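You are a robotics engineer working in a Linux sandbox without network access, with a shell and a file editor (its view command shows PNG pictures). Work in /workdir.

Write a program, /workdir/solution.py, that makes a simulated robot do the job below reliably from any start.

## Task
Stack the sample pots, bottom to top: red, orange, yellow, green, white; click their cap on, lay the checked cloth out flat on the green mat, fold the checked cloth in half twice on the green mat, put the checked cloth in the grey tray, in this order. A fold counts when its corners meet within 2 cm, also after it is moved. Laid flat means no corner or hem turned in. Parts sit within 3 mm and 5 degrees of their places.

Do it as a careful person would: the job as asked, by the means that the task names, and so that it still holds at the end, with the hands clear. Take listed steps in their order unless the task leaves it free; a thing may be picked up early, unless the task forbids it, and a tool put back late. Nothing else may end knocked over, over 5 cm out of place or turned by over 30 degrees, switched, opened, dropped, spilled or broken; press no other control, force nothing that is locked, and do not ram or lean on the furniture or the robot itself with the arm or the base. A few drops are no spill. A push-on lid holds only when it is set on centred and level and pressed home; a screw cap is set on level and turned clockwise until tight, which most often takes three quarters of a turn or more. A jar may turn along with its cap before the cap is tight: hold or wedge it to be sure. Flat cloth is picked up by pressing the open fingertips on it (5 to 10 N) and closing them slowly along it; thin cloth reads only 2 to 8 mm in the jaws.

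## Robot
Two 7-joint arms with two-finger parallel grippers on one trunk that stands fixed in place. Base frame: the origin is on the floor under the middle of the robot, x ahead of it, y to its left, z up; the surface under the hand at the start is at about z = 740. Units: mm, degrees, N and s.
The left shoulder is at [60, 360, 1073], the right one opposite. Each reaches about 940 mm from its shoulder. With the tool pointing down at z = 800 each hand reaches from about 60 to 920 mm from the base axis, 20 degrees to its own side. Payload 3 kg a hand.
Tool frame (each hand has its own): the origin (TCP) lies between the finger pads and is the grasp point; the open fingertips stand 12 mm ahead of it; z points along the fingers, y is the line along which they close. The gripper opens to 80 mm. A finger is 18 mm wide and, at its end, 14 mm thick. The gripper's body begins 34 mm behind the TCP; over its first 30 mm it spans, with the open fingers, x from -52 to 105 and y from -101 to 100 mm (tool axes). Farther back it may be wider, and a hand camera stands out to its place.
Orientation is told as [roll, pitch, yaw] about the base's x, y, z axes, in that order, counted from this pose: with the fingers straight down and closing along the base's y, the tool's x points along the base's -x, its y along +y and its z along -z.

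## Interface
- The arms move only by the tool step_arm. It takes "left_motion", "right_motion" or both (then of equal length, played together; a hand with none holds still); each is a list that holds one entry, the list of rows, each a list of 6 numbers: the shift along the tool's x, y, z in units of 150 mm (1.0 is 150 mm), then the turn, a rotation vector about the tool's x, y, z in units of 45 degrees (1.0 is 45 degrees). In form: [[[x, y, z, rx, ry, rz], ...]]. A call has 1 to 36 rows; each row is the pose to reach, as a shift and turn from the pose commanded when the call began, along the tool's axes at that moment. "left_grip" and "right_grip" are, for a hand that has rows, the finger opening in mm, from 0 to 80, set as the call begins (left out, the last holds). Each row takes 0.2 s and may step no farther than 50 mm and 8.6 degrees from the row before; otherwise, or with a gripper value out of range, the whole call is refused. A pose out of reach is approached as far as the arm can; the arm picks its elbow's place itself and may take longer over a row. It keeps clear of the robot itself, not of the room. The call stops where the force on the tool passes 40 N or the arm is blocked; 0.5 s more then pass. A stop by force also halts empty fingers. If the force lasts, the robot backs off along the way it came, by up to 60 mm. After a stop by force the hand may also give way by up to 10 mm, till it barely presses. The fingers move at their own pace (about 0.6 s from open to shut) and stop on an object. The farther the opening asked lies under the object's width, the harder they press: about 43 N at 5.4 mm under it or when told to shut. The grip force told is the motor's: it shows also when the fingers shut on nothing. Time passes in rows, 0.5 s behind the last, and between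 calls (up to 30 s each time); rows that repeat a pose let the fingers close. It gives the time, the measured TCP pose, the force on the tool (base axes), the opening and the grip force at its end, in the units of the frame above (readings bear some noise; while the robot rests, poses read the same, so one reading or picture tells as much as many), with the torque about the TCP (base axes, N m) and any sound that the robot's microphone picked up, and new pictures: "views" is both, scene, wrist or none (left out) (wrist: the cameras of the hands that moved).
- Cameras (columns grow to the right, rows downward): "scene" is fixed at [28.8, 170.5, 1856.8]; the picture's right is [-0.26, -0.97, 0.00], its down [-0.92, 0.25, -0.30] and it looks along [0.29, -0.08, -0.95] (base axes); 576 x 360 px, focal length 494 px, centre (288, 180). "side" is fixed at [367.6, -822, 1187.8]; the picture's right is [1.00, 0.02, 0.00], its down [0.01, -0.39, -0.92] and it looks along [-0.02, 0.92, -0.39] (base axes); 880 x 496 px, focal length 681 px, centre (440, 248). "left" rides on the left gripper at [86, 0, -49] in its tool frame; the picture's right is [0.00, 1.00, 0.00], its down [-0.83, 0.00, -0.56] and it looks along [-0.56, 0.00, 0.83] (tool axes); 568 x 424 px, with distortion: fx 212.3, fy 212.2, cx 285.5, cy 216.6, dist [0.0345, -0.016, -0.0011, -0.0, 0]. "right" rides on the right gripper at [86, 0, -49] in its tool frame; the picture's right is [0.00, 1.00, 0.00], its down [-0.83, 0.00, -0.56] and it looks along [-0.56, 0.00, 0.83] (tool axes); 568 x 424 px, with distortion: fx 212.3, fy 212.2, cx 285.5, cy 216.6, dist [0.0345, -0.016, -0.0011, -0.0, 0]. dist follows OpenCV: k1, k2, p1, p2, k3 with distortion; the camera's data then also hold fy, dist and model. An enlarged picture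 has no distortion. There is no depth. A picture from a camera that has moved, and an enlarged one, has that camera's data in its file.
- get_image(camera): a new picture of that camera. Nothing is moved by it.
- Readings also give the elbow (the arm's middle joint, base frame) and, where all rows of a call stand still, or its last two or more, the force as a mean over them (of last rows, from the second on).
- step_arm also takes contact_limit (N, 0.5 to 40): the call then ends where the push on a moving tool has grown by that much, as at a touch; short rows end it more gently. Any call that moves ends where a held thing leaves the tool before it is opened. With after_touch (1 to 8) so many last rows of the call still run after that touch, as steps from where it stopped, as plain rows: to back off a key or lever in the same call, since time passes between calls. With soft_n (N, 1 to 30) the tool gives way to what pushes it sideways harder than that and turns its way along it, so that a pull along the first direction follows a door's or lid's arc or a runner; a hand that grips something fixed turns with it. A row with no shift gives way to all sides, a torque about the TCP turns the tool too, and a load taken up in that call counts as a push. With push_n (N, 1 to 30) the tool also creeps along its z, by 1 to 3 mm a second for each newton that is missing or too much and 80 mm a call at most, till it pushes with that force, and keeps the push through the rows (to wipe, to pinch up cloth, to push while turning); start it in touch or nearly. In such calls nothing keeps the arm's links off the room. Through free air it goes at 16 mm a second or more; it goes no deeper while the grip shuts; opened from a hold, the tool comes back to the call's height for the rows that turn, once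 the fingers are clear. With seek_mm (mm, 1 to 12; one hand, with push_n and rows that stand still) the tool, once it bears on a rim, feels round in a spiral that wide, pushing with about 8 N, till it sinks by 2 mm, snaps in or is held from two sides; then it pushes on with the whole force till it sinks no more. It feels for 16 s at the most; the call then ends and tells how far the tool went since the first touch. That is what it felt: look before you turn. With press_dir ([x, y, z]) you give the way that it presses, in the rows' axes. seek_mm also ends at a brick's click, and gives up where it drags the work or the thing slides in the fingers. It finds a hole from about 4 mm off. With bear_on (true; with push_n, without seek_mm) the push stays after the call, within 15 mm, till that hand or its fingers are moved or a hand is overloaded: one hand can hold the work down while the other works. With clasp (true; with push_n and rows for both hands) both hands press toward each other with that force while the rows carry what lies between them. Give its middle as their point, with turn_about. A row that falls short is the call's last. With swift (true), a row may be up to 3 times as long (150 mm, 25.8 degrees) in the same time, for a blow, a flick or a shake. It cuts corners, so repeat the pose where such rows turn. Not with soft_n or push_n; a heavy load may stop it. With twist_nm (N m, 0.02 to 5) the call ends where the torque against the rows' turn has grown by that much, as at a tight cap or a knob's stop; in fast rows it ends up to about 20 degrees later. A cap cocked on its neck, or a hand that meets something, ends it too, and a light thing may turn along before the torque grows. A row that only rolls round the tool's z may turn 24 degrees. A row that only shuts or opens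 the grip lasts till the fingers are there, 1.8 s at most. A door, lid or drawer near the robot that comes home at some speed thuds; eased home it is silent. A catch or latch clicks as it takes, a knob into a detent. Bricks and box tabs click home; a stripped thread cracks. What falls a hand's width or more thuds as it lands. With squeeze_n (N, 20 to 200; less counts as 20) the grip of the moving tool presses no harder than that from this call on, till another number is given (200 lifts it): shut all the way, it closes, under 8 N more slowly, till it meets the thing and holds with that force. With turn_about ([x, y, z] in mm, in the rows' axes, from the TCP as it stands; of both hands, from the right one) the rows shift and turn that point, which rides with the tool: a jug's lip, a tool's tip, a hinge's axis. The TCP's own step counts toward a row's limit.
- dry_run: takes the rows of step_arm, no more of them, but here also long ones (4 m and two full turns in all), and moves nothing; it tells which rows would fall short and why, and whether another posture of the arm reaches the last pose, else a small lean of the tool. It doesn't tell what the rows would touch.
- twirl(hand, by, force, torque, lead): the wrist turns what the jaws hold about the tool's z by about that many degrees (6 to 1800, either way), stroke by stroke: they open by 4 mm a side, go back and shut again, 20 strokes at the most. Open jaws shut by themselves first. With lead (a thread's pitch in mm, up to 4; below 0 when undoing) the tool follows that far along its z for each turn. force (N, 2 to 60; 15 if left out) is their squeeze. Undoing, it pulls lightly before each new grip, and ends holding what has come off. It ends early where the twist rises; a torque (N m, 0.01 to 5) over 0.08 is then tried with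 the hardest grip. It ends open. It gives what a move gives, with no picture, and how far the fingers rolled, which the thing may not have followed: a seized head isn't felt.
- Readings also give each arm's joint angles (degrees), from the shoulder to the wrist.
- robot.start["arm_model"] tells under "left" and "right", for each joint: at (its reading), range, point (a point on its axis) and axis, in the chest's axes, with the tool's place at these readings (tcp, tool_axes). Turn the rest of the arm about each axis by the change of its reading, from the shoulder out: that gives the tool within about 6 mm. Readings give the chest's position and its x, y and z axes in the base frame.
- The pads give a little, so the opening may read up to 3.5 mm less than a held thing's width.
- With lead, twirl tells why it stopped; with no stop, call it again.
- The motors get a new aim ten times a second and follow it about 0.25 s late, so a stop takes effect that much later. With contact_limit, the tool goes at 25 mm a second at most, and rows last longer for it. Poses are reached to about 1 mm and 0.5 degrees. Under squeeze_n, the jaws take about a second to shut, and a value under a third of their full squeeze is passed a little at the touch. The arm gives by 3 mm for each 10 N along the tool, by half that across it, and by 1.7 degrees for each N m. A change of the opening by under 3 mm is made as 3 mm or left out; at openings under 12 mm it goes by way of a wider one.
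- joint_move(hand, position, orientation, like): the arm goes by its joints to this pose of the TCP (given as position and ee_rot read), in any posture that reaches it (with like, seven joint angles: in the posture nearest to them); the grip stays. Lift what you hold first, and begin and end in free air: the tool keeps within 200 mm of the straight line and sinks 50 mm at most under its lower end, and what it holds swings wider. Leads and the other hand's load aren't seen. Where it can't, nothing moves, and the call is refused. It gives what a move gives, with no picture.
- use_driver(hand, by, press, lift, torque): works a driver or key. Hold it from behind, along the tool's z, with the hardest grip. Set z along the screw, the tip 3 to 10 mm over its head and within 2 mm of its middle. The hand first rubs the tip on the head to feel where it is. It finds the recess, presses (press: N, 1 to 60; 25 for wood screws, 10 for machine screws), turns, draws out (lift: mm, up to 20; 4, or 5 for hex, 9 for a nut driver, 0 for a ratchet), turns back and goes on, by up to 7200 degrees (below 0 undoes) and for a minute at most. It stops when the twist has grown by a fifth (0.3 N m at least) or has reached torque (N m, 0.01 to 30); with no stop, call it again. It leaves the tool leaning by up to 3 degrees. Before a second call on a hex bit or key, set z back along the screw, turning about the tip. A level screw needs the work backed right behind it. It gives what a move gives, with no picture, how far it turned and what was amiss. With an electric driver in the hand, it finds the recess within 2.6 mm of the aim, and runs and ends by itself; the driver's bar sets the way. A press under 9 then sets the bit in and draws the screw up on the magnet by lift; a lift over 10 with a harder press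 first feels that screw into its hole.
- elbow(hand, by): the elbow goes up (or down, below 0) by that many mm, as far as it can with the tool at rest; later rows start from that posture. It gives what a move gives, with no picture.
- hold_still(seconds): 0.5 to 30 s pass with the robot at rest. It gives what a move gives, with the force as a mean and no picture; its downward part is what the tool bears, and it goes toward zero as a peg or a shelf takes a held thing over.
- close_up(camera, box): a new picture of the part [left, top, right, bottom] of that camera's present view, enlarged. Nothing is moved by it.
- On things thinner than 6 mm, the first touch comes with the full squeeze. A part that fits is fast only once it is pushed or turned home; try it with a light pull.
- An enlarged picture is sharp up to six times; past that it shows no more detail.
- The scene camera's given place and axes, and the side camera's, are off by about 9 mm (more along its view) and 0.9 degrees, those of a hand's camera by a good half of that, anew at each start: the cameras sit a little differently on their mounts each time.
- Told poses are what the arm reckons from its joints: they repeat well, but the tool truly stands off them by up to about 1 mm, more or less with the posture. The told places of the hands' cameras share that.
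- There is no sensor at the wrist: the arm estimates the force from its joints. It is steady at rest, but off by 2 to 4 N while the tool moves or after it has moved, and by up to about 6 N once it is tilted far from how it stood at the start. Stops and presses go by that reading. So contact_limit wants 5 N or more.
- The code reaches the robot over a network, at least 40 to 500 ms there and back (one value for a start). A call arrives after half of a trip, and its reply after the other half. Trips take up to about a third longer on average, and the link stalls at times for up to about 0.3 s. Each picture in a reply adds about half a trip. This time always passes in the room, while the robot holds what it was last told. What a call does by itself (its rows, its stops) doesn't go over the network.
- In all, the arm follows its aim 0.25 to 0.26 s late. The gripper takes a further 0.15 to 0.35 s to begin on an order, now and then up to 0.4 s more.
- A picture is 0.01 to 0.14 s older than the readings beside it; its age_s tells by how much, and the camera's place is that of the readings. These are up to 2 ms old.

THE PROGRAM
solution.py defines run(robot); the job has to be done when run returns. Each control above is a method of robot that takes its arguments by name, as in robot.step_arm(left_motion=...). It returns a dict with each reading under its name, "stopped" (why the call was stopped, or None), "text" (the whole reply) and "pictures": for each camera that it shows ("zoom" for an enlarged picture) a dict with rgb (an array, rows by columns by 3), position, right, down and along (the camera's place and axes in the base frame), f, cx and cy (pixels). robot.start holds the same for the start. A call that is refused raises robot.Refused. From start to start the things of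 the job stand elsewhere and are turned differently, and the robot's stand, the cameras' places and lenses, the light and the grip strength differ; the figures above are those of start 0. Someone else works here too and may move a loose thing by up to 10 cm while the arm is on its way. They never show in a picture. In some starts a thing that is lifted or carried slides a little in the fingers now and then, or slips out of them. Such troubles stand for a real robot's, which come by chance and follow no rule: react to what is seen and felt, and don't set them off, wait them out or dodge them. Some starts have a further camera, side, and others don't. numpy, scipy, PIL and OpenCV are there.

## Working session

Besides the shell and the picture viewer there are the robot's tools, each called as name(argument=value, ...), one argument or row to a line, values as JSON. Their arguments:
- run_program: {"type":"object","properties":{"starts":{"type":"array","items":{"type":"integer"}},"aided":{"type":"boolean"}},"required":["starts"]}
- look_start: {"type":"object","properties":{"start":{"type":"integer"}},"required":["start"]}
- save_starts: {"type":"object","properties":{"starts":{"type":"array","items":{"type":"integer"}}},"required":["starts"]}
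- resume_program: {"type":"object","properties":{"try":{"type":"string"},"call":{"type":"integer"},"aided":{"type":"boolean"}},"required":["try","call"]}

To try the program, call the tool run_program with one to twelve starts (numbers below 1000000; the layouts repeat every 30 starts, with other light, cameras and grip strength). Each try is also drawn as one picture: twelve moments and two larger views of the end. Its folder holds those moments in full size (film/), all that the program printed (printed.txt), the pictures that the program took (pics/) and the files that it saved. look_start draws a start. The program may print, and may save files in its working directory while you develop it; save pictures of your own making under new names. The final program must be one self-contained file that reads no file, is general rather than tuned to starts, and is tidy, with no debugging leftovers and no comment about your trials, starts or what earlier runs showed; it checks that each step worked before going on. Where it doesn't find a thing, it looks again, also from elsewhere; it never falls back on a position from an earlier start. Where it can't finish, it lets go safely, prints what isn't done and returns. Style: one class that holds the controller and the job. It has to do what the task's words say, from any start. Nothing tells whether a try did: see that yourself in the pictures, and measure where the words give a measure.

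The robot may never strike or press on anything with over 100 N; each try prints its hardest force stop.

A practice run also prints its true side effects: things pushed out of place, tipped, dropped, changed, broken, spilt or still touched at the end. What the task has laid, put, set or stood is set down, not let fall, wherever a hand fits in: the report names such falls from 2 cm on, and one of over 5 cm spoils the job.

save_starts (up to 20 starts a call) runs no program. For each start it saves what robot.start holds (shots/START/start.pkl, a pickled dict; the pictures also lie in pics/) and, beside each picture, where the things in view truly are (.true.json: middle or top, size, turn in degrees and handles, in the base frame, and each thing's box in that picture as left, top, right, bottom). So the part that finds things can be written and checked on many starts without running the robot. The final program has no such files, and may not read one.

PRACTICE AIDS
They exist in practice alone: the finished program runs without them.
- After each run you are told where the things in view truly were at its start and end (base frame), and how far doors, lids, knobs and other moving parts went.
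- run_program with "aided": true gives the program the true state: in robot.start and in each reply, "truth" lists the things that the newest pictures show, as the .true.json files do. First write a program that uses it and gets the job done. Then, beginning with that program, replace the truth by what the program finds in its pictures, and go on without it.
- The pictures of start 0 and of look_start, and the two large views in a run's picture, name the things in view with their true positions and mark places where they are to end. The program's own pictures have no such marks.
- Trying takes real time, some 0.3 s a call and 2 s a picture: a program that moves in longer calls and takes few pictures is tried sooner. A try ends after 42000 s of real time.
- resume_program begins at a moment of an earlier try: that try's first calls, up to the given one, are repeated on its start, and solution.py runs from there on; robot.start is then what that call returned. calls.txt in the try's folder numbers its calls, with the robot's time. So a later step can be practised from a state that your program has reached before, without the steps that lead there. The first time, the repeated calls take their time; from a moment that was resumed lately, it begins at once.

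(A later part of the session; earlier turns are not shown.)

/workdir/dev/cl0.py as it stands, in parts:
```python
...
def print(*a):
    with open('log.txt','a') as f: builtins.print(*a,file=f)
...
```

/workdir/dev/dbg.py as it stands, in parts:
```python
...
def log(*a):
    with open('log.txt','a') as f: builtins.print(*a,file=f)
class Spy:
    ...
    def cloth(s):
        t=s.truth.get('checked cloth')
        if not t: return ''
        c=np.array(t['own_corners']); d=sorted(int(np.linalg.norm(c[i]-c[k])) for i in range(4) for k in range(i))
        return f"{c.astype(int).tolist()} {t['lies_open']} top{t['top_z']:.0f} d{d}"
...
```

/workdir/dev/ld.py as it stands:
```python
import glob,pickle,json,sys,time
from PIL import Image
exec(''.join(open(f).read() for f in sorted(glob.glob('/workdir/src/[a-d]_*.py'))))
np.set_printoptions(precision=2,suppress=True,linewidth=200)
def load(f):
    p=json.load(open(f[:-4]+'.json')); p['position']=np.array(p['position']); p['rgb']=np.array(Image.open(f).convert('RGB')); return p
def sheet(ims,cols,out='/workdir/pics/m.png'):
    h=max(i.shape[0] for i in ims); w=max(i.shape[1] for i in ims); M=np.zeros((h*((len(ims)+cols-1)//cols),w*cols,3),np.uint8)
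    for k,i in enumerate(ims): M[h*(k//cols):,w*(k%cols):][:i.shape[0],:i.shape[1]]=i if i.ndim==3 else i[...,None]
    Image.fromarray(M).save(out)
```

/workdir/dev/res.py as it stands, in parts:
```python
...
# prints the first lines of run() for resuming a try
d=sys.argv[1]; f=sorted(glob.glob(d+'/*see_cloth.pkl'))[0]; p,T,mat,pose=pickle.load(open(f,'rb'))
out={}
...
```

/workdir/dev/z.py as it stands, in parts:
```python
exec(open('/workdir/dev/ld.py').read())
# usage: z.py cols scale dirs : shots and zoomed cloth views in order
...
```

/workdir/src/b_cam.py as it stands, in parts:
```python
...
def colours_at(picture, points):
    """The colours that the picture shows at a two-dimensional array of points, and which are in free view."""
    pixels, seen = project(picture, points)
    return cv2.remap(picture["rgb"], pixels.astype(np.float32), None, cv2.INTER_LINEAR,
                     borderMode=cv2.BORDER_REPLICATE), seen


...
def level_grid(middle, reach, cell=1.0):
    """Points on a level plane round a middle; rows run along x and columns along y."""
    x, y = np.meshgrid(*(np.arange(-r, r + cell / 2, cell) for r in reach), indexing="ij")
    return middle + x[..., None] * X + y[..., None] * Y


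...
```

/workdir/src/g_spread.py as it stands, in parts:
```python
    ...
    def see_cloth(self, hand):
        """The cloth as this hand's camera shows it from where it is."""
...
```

run_program(
  starts=[0,1,3,7,8,9,11,13,15,17,18,19],
  aided=true,
)

```text
start 0: the program ran to its end; ended at 539 s after 250 calls; force stops 1, the hardest at 56 N; side effects: none; picture: runs/038_start0/film.png
truly, at the start (base frame, mm): red sample pot middle [400.0, -55.0, 760.0], turned -60.0 degrees; orange sample pot middle [297.0, -209.0, 760.0], turned -106.0 degrees; yellow sample pot middle [383.0, -254.0, 760.0], turned -173.0 degrees; green sample pot middle [391.0, -165.0, 760.0], turned -12.0 degrees; white sample pot middle [306.0, -25.0, 760.0], turned -89.0 degrees; black pot cap middle [299.0, -120.0, 748.0], turned -164.0 degrees; checked cloth middle [446.0, 252.0, 763.0], its own corners [[419.0, 197.0, 741.0], [489.0, 141.0, 741.0], [401.0, 228.0, 800.0], [364.0, 399.0, 741.0]], 19% lying open; green mat top [498.0, 295.0, 740.0], turned -90.0 degrees; grey tray top [573.0, -145.0, 744.0], turned -90.0 degrees; grey tray middle [573.0, -145.0, 755.0], turned -90.0 degrees
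truly, at the end (base frame, mm): red sample pot middle [400.0, -55.0, 760.0], turned -60.0 degrees; orange sample pot middle [297.0, -209.0, 760.0], turned -106.0 degrees; yellow sample pot middle [383.0, -254.0, 760.0], turned -173.0 degrees; green sample pot middle [391.0, -165.0, 760.0], turned -12.0 degrees; white sample pot middle [306.0, -25.0, 760.0], turned -89.0 degrees; black pot cap middle [299.0, -120.0, 748.0], turned -164.0 degrees; checked cloth middle [564.0, -160.0, 748.0], its own corners [[493.0, -254.0, 745.0], [489.0, -247.0, 750.0], [486.0, -264.0, 745.0], [485.0, -264.0, 762.0]], 26% lying open; green mat top [498.0, 295.0, 740.0], turned -90.0 degrees; grey tray top [573.0, -145.0, 744.0], turned -90.0 degrees; grey tray middle [573.0, -145.0, 755.0], turned -90.0 degrees; yellow t-shirt middle [392.0, 744.0, 770.0], its own corners (two of the hem, then the upper outer ends) [[314.0, 765.0, 742.0], [380.0, 716.0, 744.0], [379.0, 659.0, 741.0], [337.0, 834.0, 741.0]], the middle of its top edge [490.0, 720.0, 749.0], 17% lying open

start 1: the program ran to its end; ended at 662 s after 293 calls; force stops 1, the hardest at 49 N; side effects: none; picture: runs/038_start1/film.png
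truly, at the start (base frame, mm): red sample pot middle [408.0, -1.0, 760.0], turned -73.0 degrees; orange sample pot middle [286.0, -239.0, 760.0], turned -174.0 degrees; yellow sample pot middle [363.0, -256.0, 760.0], turned 92.0 degrees; green sample pot middle [403.0, -148.0, 760.0], turned -98.0 degrees; white sample pot middle [304.0, -26.0, 760.0], turned -91.0 degrees; black pot cap middle [321.0, -100.0, 748.0], turned -170.0 degrees; checked cloth middle [503.0, 198.0, 765.0], its own corners [[478.0, 144.0, 742.0], [548.0, 99.0, 743.0], [448.0, 193.0, 741.0], [447.0, 354.0, 741.0]], 17% lying open; green mat top [498.0, 295.0, 740.0], turned -90.0 degrees; grey tray top [573.0, -145.0, 744.0], turned -90.0 degrees; grey tray middle [573.0, -145.0, 755.0], turned -90.0 degrees
truly, at the end (base frame, mm): red sample pot middle [408.0, -1.0, 760.0], turned -73.0 degrees; orange sample pot middle [286.0, -239.0, 760.0], turned -174.0 degrees; yellow sample pot middle [363.0, -256.0, 760.0], turned 92.0 degrees; green sample pot middle [403.0, -148.0, 760.0], turned -98.0 degrees; white sample pot middle [304.0, -26.0, 760.0], turned -91.0 degrees; black pot cap middle [321.0, -100.0, 748.0], turned -170.0 degrees; checked cloth middle [575.0, -156.0, 749.0], its own corners [[508.0, -255.0, 745.0], [497.0, -247.0, 745.0], [493.0, -262.0, 753.0], [498.0, -256.0, 769.0]], 25% lying open; green mat top [498.0, 295.0, 740.0], turned -90.0 degrees; grey tray top [573.0, -145.0, 744.0], turned -90.0 degrees; grey tray middle [573.0, -145.0, 755.0], turned -90.0 degrees; yellow t-shirt middle [392.0, 744.0, 770.0], its own corners (two of the hem, then the upper outer ends) [[314.0, 765.0, 742.0], [380.0, 716.0, 744.0], [379.0, 659.0, 741.0], [337.0, 834.0,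 741.0]], the middle of its top edge [490.0, 720.0, 749.0], 17% lying open

start 3: the program ran to its end; ended at 935 s after 489 calls; force stops 2, the hardest at 88 N; side effects: none; picture: runs/038_start3/film.png
truly, at the start (base frame, mm): red sample pot middle [404.0, -155.0, 760.0], turned -146.0 degrees; orange sample pot middle [307.0, -307.0, 760.0], turned 158.0 degrees; yellow sample pot middle [388.0, -306.0, 760.0], turned -86.0 degrees; green sample pot middle [391.0, -233.0, 760.0], turned -90.0 degrees; white sample pot middle [314.0, -147.0, 760.0], turned 46.0 degrees; black pot cap middle [311.0, -230.0, 748.0], turned 179.0 degrees; checked cloth middle [459.0, 93.0, 766.0], its own corners [[442.0, 54.0, 741.0], [490.0, -5.0, 743.0], [411.0, 74.0, 766.0], [412.0, 249.0, 741.0]], 16% lying open; green mat top [498.0, 195.0, 740.0], turned -90.0 degrees; grey tray top [573.0, -245.0, 744.0], turned -90.0 degrees; grey tray middle [573.0, -245.0, 755.0], turned -90.0 degrees
truly, at the end (base frame, mm): red sample pot middle [406.0, -155.0, 760.0], turned -146.0 degrees; orange sample pot middle [307.0, -307.0, 760.0], turned 158.0 degrees; yellow sample pot middle [388.0, -306.0, 760.0], turned -86.0 degrees; green sample pot middle [391.0, -233.0, 760.0], turned -90.0 degrees; white sample pot middle [314.0, -147.0, 760.0], turned 46.0 degrees; black pot cap middle [311.0, -230.0, 748.0], turned 179.0 degrees; checked cloth middle [575.0, -247.0, 750.0], its own corners [[491.0, -337.0, 745.0], [516.0, -319.0, 753.0], [489.0, -342.0, 746.0], [492.0, -327.0, 761.0]], 25% lying open; green mat top [498.0, 195.0, 740.0], turned -90.0 degrees; grey tray top [573.0, -245.0, 744.0], turned -90.0 degrees; grey tray middle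 [573.0, -245.0, 755.0], turned -90.0 degrees; yellow t-shirt middle [392.0, 644.0, 770.0], its own corners (two of the hem, then the upper outer ends) [[314.0, 665.0, 742.0], [380.0, 616.0, 744.0], [380.0, 559.0, 741.0], [337.0, 734.0, 741.0]], the middle of its top edge [490.0, 620.0, 749.0], 17% lying open

start 7: the program ran to its end; ended at 697 s after 313 calls; force stops 0; side effects: none; picture: runs/038_start7/film.png
truly, at the start (base frame, mm): red sample pot middle [394.0, 50.0, 760.0], turned 6.0 degrees; orange sample pot middle [303.0, -157.0, 760.0], turned -87.0 degrees; yellow sample pot middle [383.0, -128.0, 760.0], turned -92.0 degrees; green sample pot middle [397.0, -49.0, 760.0], turned 36.0 degrees; white sample pot middle [307.0, 37.0, 760.0], turned -125.0 degrees; black pot cap middle [302.0, -61.0, 748.0], turned 5.0 degrees; checked cloth middle [445.0, 388.0, 763.0], its own corners [[411.0, 348.0, 741.0], [492.0, 271.0, 744.0], [400.0, 348.0, 741.0], [386.0, 559.0, 743.0]], 19% lying open; grey tray top [573.0, -45.0, 744.0], turned -90.0 degrees; grey tray middle [573.0, -45.0, 755.0], turned -90.0 degrees
truly, at the end (base frame, mm): red sample pot middle [394.0, 50.0, 760.0], turned 6.0 degrees; orange sample pot middle [303.0, -157.0, 760.0], turned -87.0 degrees; yellow sample pot middle [383.0, -128.0, 760.0], turned -92.0 degrees; green sample pot middle [397.0, -49.0, 760.0], turned 36.0 degrees; white sample pot middle [307.0, 37.0, 760.0], turned -125.0 degrees; black pot cap middle [302.0, -61.0, 748.0], turned 5.0 degrees; checked cloth middle [489.0, 356.0, 743.0], its own corners [[646.0, 579.0, 741.0], [311.0, 526.0, 751.0], [333.0, 137.0, 741.0], [632.0, 180.0, 744.0]], 91% lying open; green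 mat top [498.0, 395.0, 740.0], turned -90.0 degrees; grey tray top [573.0, -45.0, 744.0], turned -90.0 degrees; grey tray middle [573.0, -45.0, 755.0], turned -90.0 degrees; yellow t-shirt middle [391.0, 845.0, 770.0], its own corners (two of the hem, then the upper outer ends) [[314.0, 866.0, 742.0], [380.0, 816.0, 744.0], [379.0, 759.0, 741.0], [336.0, 934.0, 741.0]], the middle of its top edge [490.0, 820.0, 749.0], 17% lying open

start 8: the program ran to its end; ended at 445 s after 229 calls; force stops 0; side effects: none; picture: runs/038_start8/film.png
truly, at the start (base frame, mm): red sample pot middle [397.0, 17.0, 760.0], turned -23.0 degrees; orange sample pot middle [322.0, -185.0, 760.0], turned -80.0 degrees; yellow sample pot middle [404.0, -174.0, 760.0], turned 61.0 degrees; green sample pot middle [391.0, -77.0, 760.0], turned -114.0 degrees; white sample pot middle [302.0, 39.0, 760.0], turned -103.0 degrees; black pot cap middle [299.0, -55.0, 748.0], turned -153.0 degrees; checked cloth middle [486.0, 278.0, 764.0], its own corners [[459.0, 250.0, 741.0], [525.0, 181.0, 741.0], [432.0, 258.0, 772.0], [423.0, 429.0, 741.0]], 17% lying open; green mat top [498.0, 345.0, 740.0], turned -90.0 degrees; grey tray top [573.0, -95.0, 744.0], turned -90.0 degrees; grey tray middle [573.0, -95.0, 755.0], turned -90.0 degrees
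truly, at the end (base frame, mm): red sample pot middle [397.0, 17.0, 760.0], turned -23.0 degrees; orange sample pot middle [322.0, -185.0, 760.0], turned -80.0 degrees; yellow sample pot middle [404.0, -174.0, 760.0], turned 61.0 degrees; green sample pot middle [391.0, -77.0, 760.0], turned -114.0 degrees; white sample pot middle [302.0, 39.0, 760.0], turned -103.0 degrees; black pot cap middle [299.0, -55.0, 748.0], turned -153.0 degrees; checked cloth middle [568.0, -129.0, 751.0], its own corners [[491.0, -201.0, 745.0], [486.0, -203.0, 750.0], [499.0, -250.0, 760.0], [493.0, -242.0, 776.0]], 28% lying open; green mat top [498.0, 345.0, 740.0], turned -90.0 degrees; grey tray top [573.0, -95.0, 744.0], turned -90.0 degrees; grey tray middle [573.0, -95.0, 755.0], turned -90.0 degrees; yellow t-shirt middle [391.0, 795.0, 770.0], its own corners (two of the hem, then the upper outer ends) [[314.0, 816.0, 742.0], [380.0, 766.0, 744.0], [379.0, 709.0, 741.0], [336.0, 884.0, 741.0]], the middle of its top edge [490.0, 770.0, 749.0], 17% lying open

start 9: the program ran to its end; ended at 761 s after 347 calls; force stops 1, the hardest at 51 N; side effects: checked cloth is still touched; picture: runs/038_start9/film.png
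truly, at the start (base frame, mm): red sample pot middle [386.0, 20.0, 760.0], turned -73.0 degrees; orange sample pot middle [315.0, -199.0, 760.0], turned 72.0 degrees; yellow sample pot middle [406.0, -162.0, 760.0], turned -93.0 degrees; green sample pot middle [413.0, -77.0, 760.0], turned -88.0 degrees; white sample pot middle [262.0, 60.0, 760.0], turned 131.0 degrees; black pot cap middle [288.0, -67.0, 748.0], turned -142.0 degrees; checked cloth middle [490.0, 308.0, 764.0], its own corners [[453.0, 265.0, 741.0], [519.0, 190.0, 741.0], [453.0, 317.0, 784.0], [506.0, 480.0, 741.0]], 19% lying open; grey tray top [573.0, -95.0, 744.0], turned -90.0 degrees; grey tray middle [573.0, -95.0, 755.0], turned -90.0 degrees
truly, at the end (base frame, mm): red sample pot middle [386.0, 20.0, 760.0], turned -73.0 degrees; orange sample pot middle [315.0, -199.0, 760.0], turned 72.0 degrees; yellow sample pot middle [406.0, -162.0, 760.0], turned -93.0 degrees; green sample pot middle [413.0, -77.0, 760.0], turned -88.0 degrees; white sample pot middle [262.0, 60.0, 760.0], turned 131.0 degrees; black pot cap middle [288.0, -67.0, 748.0], turned -142.0 degrees; checked cloth middle [434.0, 316.0, 745.0], its own corners [[356.0, 511.0, 743.0], [578.0, 508.0, 741.0], [578.0, 109.0, 750.0], [336.0, 157.0, 755.0]], 75% lying open; green mat top [498.0, 345.0, 740.0], turned -90.0 degrees; grey tray top [573.0, -95.0, 744.0], turned -90.0 degrees; grey tray middle [573.0, -95.0, 755.0], turned -90.0 degrees

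start 11: the program ran to its end; ended at 752 s after 389 calls; force stops 2, the hardest at 110 N; side effects: sample pot white on the floor; picture: runs/038_start11/film.png
truly, at the start (base frame, mm): red sample pot middle [389.0, 85.0, 760.0], turned 9.0 degrees; orange sample pot middle [332.0, -127.0, 760.0], turned 19.0 degrees; yellow sample pot middle [414.0, -115.0, 760.0], turned 77.0 degrees; green sample pot middle [395.0, -20.0, 760.0], turned -93.0 degrees; white sample pot middle [312.0, 87.0, 760.0], turned -88.0 degrees; black pot cap middle [297.0, 5.0, 748.0], turned 179.0 degrees; checked cloth middle [515.0, 342.0, 766.0], its own corners [[478.0, 311.0, 741.0], [527.0, 231.0, 744.0], [480.0, 369.0, 741.0], [505.0, 519.0, 741.0]], 18% lying open; green mat top [498.0, 395.0, 740.0], turned -90.0 degrees; grey tray top [573.0, -45.0, 744.0], turned -90.0 degrees; grey tray middle [573.0, -45.0, 755.0], turned -90.0 degrees
truly, at the end (base frame, mm): red sample pot middle [392.0, 87.0, 760.0], turned 11.0 degrees; orange sample pot middle [332.0, -127.0, 760.0], turned 19.0 degrees; yellow sample pot middle [414.0, -115.0, 760.0], turned 77.0 degrees; green sample pot middle [395.0, -20.0, 760.0], turned -93.0 degrees; white sample pot middle [-31.0, 1984.0, 26.0], turned 116.0 degrees; black pot cap middle [297.0, 5.0, 748.0], turned 179.0 degrees; checked cloth middle [444.0, 353.0, 754.0], its own corners [[516.0, 386.0, 743.0], [545.0, 516.0, 741.0], [520.0, 317.0, 741.0], [546.0, 184.0, 745.0]], 32% lying open; green mat top [498.0, 395.0, 740.0], turned -90.0 degrees; grey tray top [573.0, -45.0, 744.0], turned -90.0 degrees; grey tray middle [573.0, -45.0, 755.0], turned -90.0 degrees

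start 13: the program ran to its end; ended at 622 s after 275 calls; force stops 0; side effects: none; picture: runs/038_start13/film.png
truly, at the start (base frame, mm): red sample pot middle [400.0, -21.0, 760.0], turned -39.0 degrees; orange sample pot middle [317.0, -235.0, 760.0], turned -104.0 degrees; yellow sample pot middle [407.0, -229.0, 760.0], turned -97.0 degrees; green sample pot middle [372.0, -146.0, 760.0], turned -90.0 degrees; white sample pot middle [297.0, -1.0, 760.0], turned -86.0 degrees; black pot cap middle [286.0, -140.0, 748.0], turned 157.0 degrees; checked cloth middle [414.0, 301.0, 761.0], its own corners [[395.0, 262.0, 741.0], [483.0, 210.0, 741.0], [353.0, 311.0, 741.0], [399.0, 489.0, 743.0]], 24% lying open; green mat top [498.0, 295.0, 740.0], turned -90.0 degrees; grey tray top [573.0, -145.0, 744.0], turned -90.0 degrees; grey tray middle [573.0, -145.0, 755.0], turned -90.0 degrees; yellow t-shirt middle [391.0, 745.0, 770.0], its own corners (two of the hem, then the upper outer ends) [[314.0, 766.0, 742.0], [380.0, 716.0, 744.0], [379.0, 659.0, 741.0], [336.0, 834.0, 741.0]], the middle of its top edge [490.0, 720.0, 749.0], 17% lying open
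truly, at the end (base frame, mm): red sample pot middle [400.0, -21.0, 760.0], turned -39.0 degrees; orange sample pot middle [317.0, -235.0, 760.0], turned -104.0 degrees; yellow sample pot middle [407.0, -229.0, 760.0], turned -97.0 degrees; green sample pot middle [372.0, -146.0, 760.0], turned -90.0 degrees; white sample pot middle [297.0, -1.0, 760.0], turned -86.0 degrees; black pot cap middle [286.0, -140.0, 748.0], turned 157.0 degrees; checked cloth middle [570.0, -131.0, 752.0], its own corners [[476.0, -47.0, 745.0], [541.0, -191.0, 745.0], [515.0, -232.0, 745.0], [496.0, -247.0, 745.0]], 27% lying open; green mat top [498.0, 295.0, 740.0], turned -90.0 degrees; grey tray top [573.0, -145.0, 744.0], turned -90.0 degrees; grey tray middle [573.0, -145.0, 755.0], turned -90.0 degrees; yellow t-shirt middle [391.0, 745.0, 770.0], its own corners (two of the hem, then the upper outer ends) [[314.0, 766.0, 742.0], [380.0, 716.0, 744.0], [379.0, 659.0, 741.0], [336.0, 834.0, 741.0]], the middle of its top edge [490.0, 720.0, 749.0], 17% lying open

start 15: the program crashed; ended at 467 s after 245 calls; force stops 2, the hardest at 69 N; side effects: none; picture: runs/038_start15/film.png
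truly, at the start (base frame, mm): red sample pot middle [401.0, -118.0, 760.0], turned -76.0 degrees; orange sample pot middle [314.0, -325.0, 760.0], turned -94.0 degrees; yellow sample pot middle [399.0, -311.0, 760.0], turned -105.0 degrees; green sample pot middle [391.0, -213.0, 760.0], turned -176.0 degrees; white sample pot middle [299.0, -105.0, 760.0], turned 33.0 degrees; black pot cap middle [300.0, -225.0, 748.0], turned 90.0 degrees; checked cloth middle [437.0, 205.0, 765.0], its own corners [[424.0, 166.0, 741.0], [497.0, 114.0, 742.0], [389.0, 197.0, 773.0], [390.0, 382.0, 741.0]], 18% lying open; green mat top [498.0, 195.0, 740.0], turned -90.0 degrees; grey tray top [573.0, -245.0, 744.0], turned -90.0 degrees; grey tray middle [573.0, -245.0, 755.0], turned -90.0 degrees; yellow t-shirt middle [392.0, 644.0, 770.0], its own corners (two of the hem, then the upper outer ends) [[314.0, 665.0, 742.0], [380.0, 616.0, 744.0], [379.0, 559.0, 741.0], [337.0, 734.0, 741.0]], the middle of its top edge [490.0, 620.0, 749.0], 17% lying open
truly, at the end (base frame, mm): red sample pot middle [401.0, -118.0, 760.0], turned -76.0 degrees; orange sample pot middle [314.0, -325.0, 760.0], turned -94.0 degrees; yellow sample pot middle [399.0, -311.0, 760.0], turned -105.0 degrees; green sample pot middle [391.0, -213.0, 760.0], turned -176.0 degrees; white sample pot middle [299.0, -105.0, 760.0], turned 33.0 degrees; black pot cap middle [300.0, -225.0, 748.0], turned 90.0 degrees; checked cloth middle [561.0, 11.0, 744.0], its own corners [[484.0, -66.0, 741.0], [477.0, -60.0, 741.0], [476.0, -117.0, 745.0], [485.0, -105.0, 765.0]], 28% lying open; green mat top [498.0, 195.0, 740.0], turned -90.0 degrees; grey tray top [573.0, -245.0, 744.0], turned -90.0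 degrees; grey tray middle [573.0, -245.0, 755.0], turned -90.0 degrees; yellow t-shirt middle [392.0, 644.0, 770.0], its own corners (two of the hem, then the upper outer ends) [[314.0, 665.0, 742.0], [380.0, 616.0, 744.0], [379.0, 559.0, 741.0], [337.0, 734.0, 741.0]], the middle of its top edge [490.0, 620.0, 749.0], 17% lying open
Traceback (most recent call last):
  File "solution.py", line 1064, in run
    log('FOLD tray'); j.put_in_tray(cloth); j.locate_tray(); log('END',j.robot.cloth(),j.tray)
                      ~~~~~~~~~~~~~^^^^^^^
  File "solution.py", line 972, in put_in_tray
    self.locate_tray()
    ~~~~~~~~~~~~~~~~^^
  File "solution.py", line 586, in locate_tray
    raise GiveUp("the grey tray was not found")
<run_path>.GiveUp: the grey tray was not found

start 17: the program crashed; ended at 631 s after 314 calls; force stops 1, the hardest at 54 N; side effects: none; picture: runs/038_start17/film.png
truly, at the start (base frame, mm): red sample pot middle [358.0, 24.0, 760.0], turned 55.0 degrees; orange sample pot middle [312.0, -261.0, 760.0], turned -86.0 degrees; yellow sample pot middle [401.0, -260.0, 760.0], turned 1.0 degrees; green sample pot middle [390.0, -76.0, 760.0], turned 138.0 degrees; white sample pot middle [299.0, -64.0, 760.0], turned 115.0 degrees; black pot cap middle [351.0, -175.0, 748.0], turned 33.0 degrees; checked cloth middle [454.0, 191.0, 763.0], its own corners [[422.0, 160.0, 741.0], [488.0, 89.0, 752.0], [403.0, 173.0, 741.0], [408.0, 360.0, 741.0]], 18% lying open; green mat top [498.0, 245.0, 740.0], turned -90.0 degrees; grey tray top [573.0, -195.0, 744.0], turned -90.0 degrees; grey tray middle [573.0, -195.0, 755.0], turned -90.0 degrees
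truly, at the end (base frame, mm): red sample pot middle [336.0, -26.0, 760.0], turned -23.0 degrees; orange sample pot middle [312.0, -261.0, 760.0], turned -86.0 degrees; yellow sample pot middle [401.0, -260.0, 760.0], turned 1.0 degrees; green sample pot middle [390.0, -76.0, 760.0], turned 138.0 degrees; white sample pot middle [298.0, -68.0, 760.0], turned 116.0 degrees; black pot cap middle [351.0, -175.0, 748.0], turned 33.0 degrees; checked cloth middle [574.0, -120.0, 750.0], its own corners [[501.0, -309.0, 745.0], [529.0, -269.0, 754.0], [482.0, -20.0, 742.0], [483.0, -15.0, 741.0]], 40% lying open; green mat top [498.0, 245.0, 740.0], turned -90.0 degrees; grey tray top [573.0, -195.0, 744.0], turned -90.0 degrees; grey tray middle [573.0, -195.0, 755.0], turned -90.0 degrees; yellow t-shirt middle [392.0, 694.0, 770.0], its own corners (two of the hem, then the upper outer ends) [[314.0, 715.0, 742.0], [380.0, 666.0, 744.0], [379.0, 609.0, 741.0], [337.0, 784.0, 741.0]], the middle of its top edge [490.0, 670.0, 749.0], 17% lying open
Traceback (most recent call last):
  File "solution.py", line 1064, in run
    log('FOLD tray'); j.put_in_tray(cloth); j.locate_tray(); log('END',j.robot.cloth(),j.tray)
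                                            ~~~~~~~~~~~~~^^
  File "solution.py", line 586, in locate_tray
    raise GiveUp("the grey tray was not found")
<run_path>.GiveUp: the grey tray was not found

start 18: the program ran to its end; ended at 445 s after 238 calls; force stops 0; side effects: none; picture: runs/038_start18/film.png
truly, at the start (base frame, mm): red sample pot middle [409.0, -18.0, 760.0], turned -89.0 degrees; orange sample pot middle [302.0, -277.0, 760.0], turned -150.0 degrees; yellow sample pot middle [396.0, -226.0, 760.0], turned 165.0 degrees; green sample pot middle [368.0, -137.0, 760.0], turned -38.0 degrees; white sample pot middle [307.0, -9.0, 760.0], turned -45.0 degrees; black pot cap middle [274.0, -120.0, 748.0], turned 140.0 degrees; checked cloth middle [413.0, 290.0, 766.0], its own corners [[378.0, 261.0, 741.0], [457.0, 184.0, 741.0], [371.0, 227.0, 756.0], [360.0, 468.0, 741.0]], 18% lying open; green mat top [498.0, 295.0, 740.0], turned -90.0 degrees; grey tray top [573.0, -145.0, 744.0], turned -90.0 degrees; grey tray middle [573.0, -145.0, 755.0], turned -90.0 degrees; yellow t-shirt middle [392.0, 744.0, 770.0], its own corners (two of the hem, then the upper outer ends) [[314.0, 765.0, 742.0], [380.0, 716.0, 744.0], [379.0, 659.0, 741.0], [337.0, 834.0, 741.0]], the middle of its top edge [490.0, 720.0, 749.0], 17% lying open
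truly, at the end (base frame, mm): red sample pot middle [409.0, -18.0, 760.0], turned -89.0 degrees; orange sample pot middle [302.0, -277.0, 760.0], turned -150.0 degrees; yellow sample pot middle [396.0, -226.0, 760.0], turned 165.0 degrees; green sample pot middle [368.0, -137.0, 760.0], turned -38.0 degrees; white sample pot middle [307.0, -9.0, 760.0], turned -45.0 degrees; black pot cap middle [274.0, -120.0, 748.0], turned 140.0 degrees; checked cloth middle [539.0, -61.0, 753.0], its own corners [[428.0, 116.0, 741.0], [444.0, 112.0, 753.0], [506.0, -269.0, 751.0], [481.0, -236.0, 757.0]], 37% lying open; green mat top [498.0, 295.0, 740.0], turned -90.0 degrees; grey tray top [573.0, -145.0, 744.0], turned -90.0 degrees; grey tray middle [573.0, -145.0, 755.0], turned -90.0 degrees; yellow t-shirt middle [392.0, 744.0, 770.0], its own corners (two of the hem, then the upper outer ends) [[314.0, 765.0, 742.0], [380.0, 716.0, 744.0], [379.0, 659.0, 741.0], [337.0, 834.0, 741.0]], the middle of its top edge [490.0, 720.0, 749.0], 17% lying open

start 19: the program ran to its end; ended at 758 s after 368 calls; force stops 1, the hardest at 56 N; side effects: checked cloth is still touched; picture: runs/038_start19/film.png
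truly, at the start (base frame, mm): red sample pot middle [382.0, 46.0, 760.0], turned -80.0 degrees; orange sample pot middle [320.0, -136.0, 760.0], turned -97.0 degrees; yellow sample pot middle [410.0, -119.0, 760.0], turned 91.0 degrees; green sample pot middle [381.0, -33.0, 760.0], turned -95.0 degrees; white sample pot middle [299.0, 30.0, 760.0], turned 19.0 degrees; black pot cap middle [305.0, -48.0, 748.0], turned -99.0 degrees; checked cloth middle [419.0, 317.0, 766.0], its own corners [[392.0, 266.0, 741.0], [475.0, 218.0, 742.0], [384.0, 277.0, 785.0], [322.0, 428.0, 741.0]], 16% lying open; green mat top [498.0, 395.0, 740.0], turned -90.0 degrees; grey tray top [573.0, -45.0, 744.0], turned -90.0 degrees; grey tray middle [573.0, -45.0, 755.0], turned -90.0 degrees; yellow t-shirt middle [392.0, 844.0, 770.0], its own corners (two of the hem, then the upper outer ends) [[314.0, 865.0, 742.0], [381.0, 816.0, 744.0], [380.0, 759.0, 741.0], [337.0, 934.0, 741.0]], the middle of its top edge [490.0, 820.0, 749.0], 17% lying open
truly, at the end (base frame, mm): red sample pot middle [382.0, 46.0, 760.0], turned -80.0 degrees; orange sample pot middle [320.0, -136.0, 760.0], turned -97.0 degrees; yellow sample pot middle [410.0, -119.0, 760.0], turned 91.0 degrees; green sample pot middle [381.0, -33.0, 760.0], turned -95.0 degrees; white sample pot middle [299.0, 30.0, 760.0], turned 19.0 degrees; black pot cap middle [305.0, -48.0, 748.0], turned -99.0 degrees; checked cloth middle [485.0, 341.0, 744.0], its own corners [[605.0, 157.0, 753.0], [349.0, 165.0, 764.0], [365.0, 531.0, 763.0], [638.0, 528.0, 741.0]], 83% lying open; green mat top [498.0, 395.0, 740.0], turned -90.0 degrees; grey tray top [573.0, -45.0, 744.0], turned -90.0 degrees; grey tray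 middle [573.0, -45.0, 755.0], turned -90.0 degrees
```

```bash
cd /workdir; cat > dev/ev.py <<'E'
import sys,re
for d in sys.argv[1:]:
    out=[]; n=''
    for l in open(d+'/log.txt'):
        l=l.rstrip()
        if l.startswith('#'):
            n=l.split()[0]; f=l.split()[2].split('<')[0]
            for k,t in (('limit at (\d+)','F'),('left the tool','LEFT'),('blocked','BLK'),('meet','MEET')):
                m=re.search(k,l)
                if m and not(t=='LEFT' and f=='pinch'): out.append(f'{n}{f}:{t}{m.group(1) if m.groups() else ""}')
        elif l.startswith('span'): out.append('sp%d'%float(l.split()[1]))
        elif l.startswith('cloth'):
            m=re.search(r'\]\] ([\d.]+)',l); out.append(f'({int(100*float(m.group(1) if m else l.split()[1]))})')
        elif re.match('SETBACK|FLAT|FOLD|DONE|GIVE',l): out.append(n+l[:60].replace('FLAT ','').replace('SETBACK','!'))
    print(d[5:],' '.join(out))
E
python3 dev/ev.py $(dev/L)
```

```text
038_start0 (19) #35pinch:F56 (47) sp500 (50) sp382 (93) #82lay a sp348 (98) #109smooth 1 (98) #121lay b sp355 (98) #151smooth 1 (98) #163FOLD1 (50) #190FOLD drag 1 (50) #199FOLD2 (26) #222FOLD tray
038_start1 (17) (39) (56) sp501 (55) sp329 (78) sp384 (87) #126lay b sp365 (80) #156lay a sp351 (99) #186smooth 2 #205smooth:F49 (99) #207FOLD1 (49) #233FOLD drag 1 (49) #242FOLD2 (26) #265FOLD tray
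038_start11 (18) (41) #42! the right hand does not reach the cloth (38) (36) (39) (33) #116! the right hand does not reach the cloth (28) #146! the cloth is not in view (19) (28) sp480 (55) sp327 (56) sp500 (49) #258park:F51 #258! stopped in row 2 (left hand): the force on the tool  (37) (24) #288! the right hand does not reach the cloth (26) (35) #321! the right hand does not reach the cloth (33) (53) (34) (48) sp501 #381carry:F110 #381! stopped in row 8 (right hand): the force on the tool (32)
038_start13 (24) (32) (53) sp501 (52) sp390 (88) #88lay a sp339 (98) #118smooth 2 (99) #139lay b sp345 (95) #169smooth 2 (95) #190FOLD1 (50) #218FOLD drag 1 (50) #227FOLD2 (27) #247FOLD tray
038_start15 (18) (43) sp500 (43) sp387 (76) #85lay b sp346 (96) #116smooth 2 #134press:F67 #135smooth:F69 (97) #138lay a sp358 (96) #165smooth 1 (96) #177FOLD1 (49) #203FOLD drag 0 (50) #213FOLD2 (28) #236FOLD tray
038_start17 (18) (42) (50) sp501 #65carry:F54 #65! stopped in row 8 (right hand): the force on the tool (41) (44) sp501 (55) sp385 (97) #140lay b sp348 (99) #168smooth 2 (99) #189lay a sp355 (97) #216smooth 1 (97) #228FOLD1 (50) #254FOLD drag 0 (51) #264FOLD2 (28) #284FOLD tray
038_start18 (18) (42) (63) sp404 (73) #68lay b sp345 (87) #95lay a sp353 (88) #125lay b sp363 (93) #152FOLD1 (50) #180FOLD drag 1 (40) #190FOLD2 (23) #213FOLD tray
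038_start19 (16) (28) #42! the right hand does not reach the cloth (28) (34) (34) #81! the right hand does not reach the cloth (30) (34) sp461 (45) sp377 (83) #153lay a sp375 (98) #183smooth 1 #193smooth:F56 (98) #195lay b sp354 (87) (40) #248! the right hand does not reach the cloth (37) (16) (16) (19) #293! the right hand does not reach the cloth (28) (52) sp501 (52) sp383 (83)
038_start3 (16) (40) sp393 (99) #62lay b #84fling:LEFT sp370 #85! the cloth slipped out of a hand (24) (17) (19) (14) #130press:F88 #130! stopped in row 4 (right hand): the force on the tool (21) (16) (17) (15) #178press:F65 #178! stopped in row 4 (right hand): the force on the tool (22) (35) sp500 (49) sp318 (87) sp391 (95) (34) (35) sp502 (47) sp382 (84) #354lay a sp340 (96) #384smooth 2 (97) #405FOLD1 (50) #431FOLD drag 0 (51) #441FOLD2 (26) #464FOLD tray
038_start7 (19) (39) (55) sp502 (56) sp325 (69) sp384 (83) #111lay a sp344 (97) #141smooth 2 (98) #162lay b #182! the right hand does not reach the cloth (55) (42) #228! the right hand does not reach the cloth (37) (38) sp500 (33) sp375 (88) #299lay a #304! the right hand does not reach the cloth (91) #310FOLD1 #313! the right hand does not reach the cloth
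038_start8 (17) (39) sp500 (48) sp374 (73) #79lay a sp347 (97) #109smooth 1 (98) #121lay b sp354 (97) #148FOLD1 (50) #175FOLD drag 1 (50) #184FOLD2 (26) #204FOLD tray
038_start9 (19) (38) (45) (45) #54! the right hand does not reach the cloth (37) (51) (43) sp502 (42) sp311 (65) sp500 (49) (51) (36) (43) sp500 (50) sp374 (79) #235lay a #240! the right hand does not reach the cloth (86) (45) (55) (56) sp502 (49) sp358 (73) #335pinch:F51 sp360 (75)/workdir/dev/ev.py:8: SyntaxWarning: invalid escape sequence '\d'
  for k,t in (('limit at (\d+)','F'),('left the tool','LEFT'),('blocked','BLK'),('meet','MEET')):
```

```bash
cd /workdir; sed -i "s/(('limit at/((r'limit at/" dev/ev.py; cat > dev/tv.py <<'E'
exec(open('/workdir/dev/ld.py').read())
# usage: tv.py cell cols dir:from:to ...   rows of top views
cell=float(sys.argv[1]); cols=int(sys.argv[2]); ims=[]
for a in sys.argv[3:]:
    d,lo,hi=(a.split(':')+['9999'])[:3] if ':' in a else (a,0,9999)
    for f in sorted(glob.glob('runs/'+d.replace('_','_start')+'/*see_cloth.pkl')):
        n=int(f.split('/')[-1].split('_')[0])
        if not int(lo)<=n<=int(hi): continue
        p,T,mat,pose=pickle.load(open(f,'rb'))
        if 'dist' in p and np.any(p['dist']): continue
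        g=level_grid(mat+2*Z,(240,310),cell); im=colours_at(dict(p,rgb=cv2.GaussianBlur(p['rgb'],(0,0),.5*cell)),g)[0].copy()
        for c in T.get('checked cloth',{}).get('own_corners',[]):
            cv2.circle(im,(int((c[1]-g[0,0,1])/cell),int((c[0]-g[0,0,0])/cell)),2,(0,255,255),-1)
        cv2.putText(im,f"{d[4:]}#{n} {T.get('checked cloth',{}).get('lies_open','')}",(2,12),0,.45,(255,255,0)); ims.append(im)
    while cols>0 and len(ims)%cols: ims.append(ims[-1]*0)
sheet(ims,abs(cols))
E
python3 dev/tv.py 2.5 8 038_0:80 038_1:120 038_13:85 038_15:80 038_17:135 038_18:60 038_8:75 038_3:350
```

```text
(no output)
```

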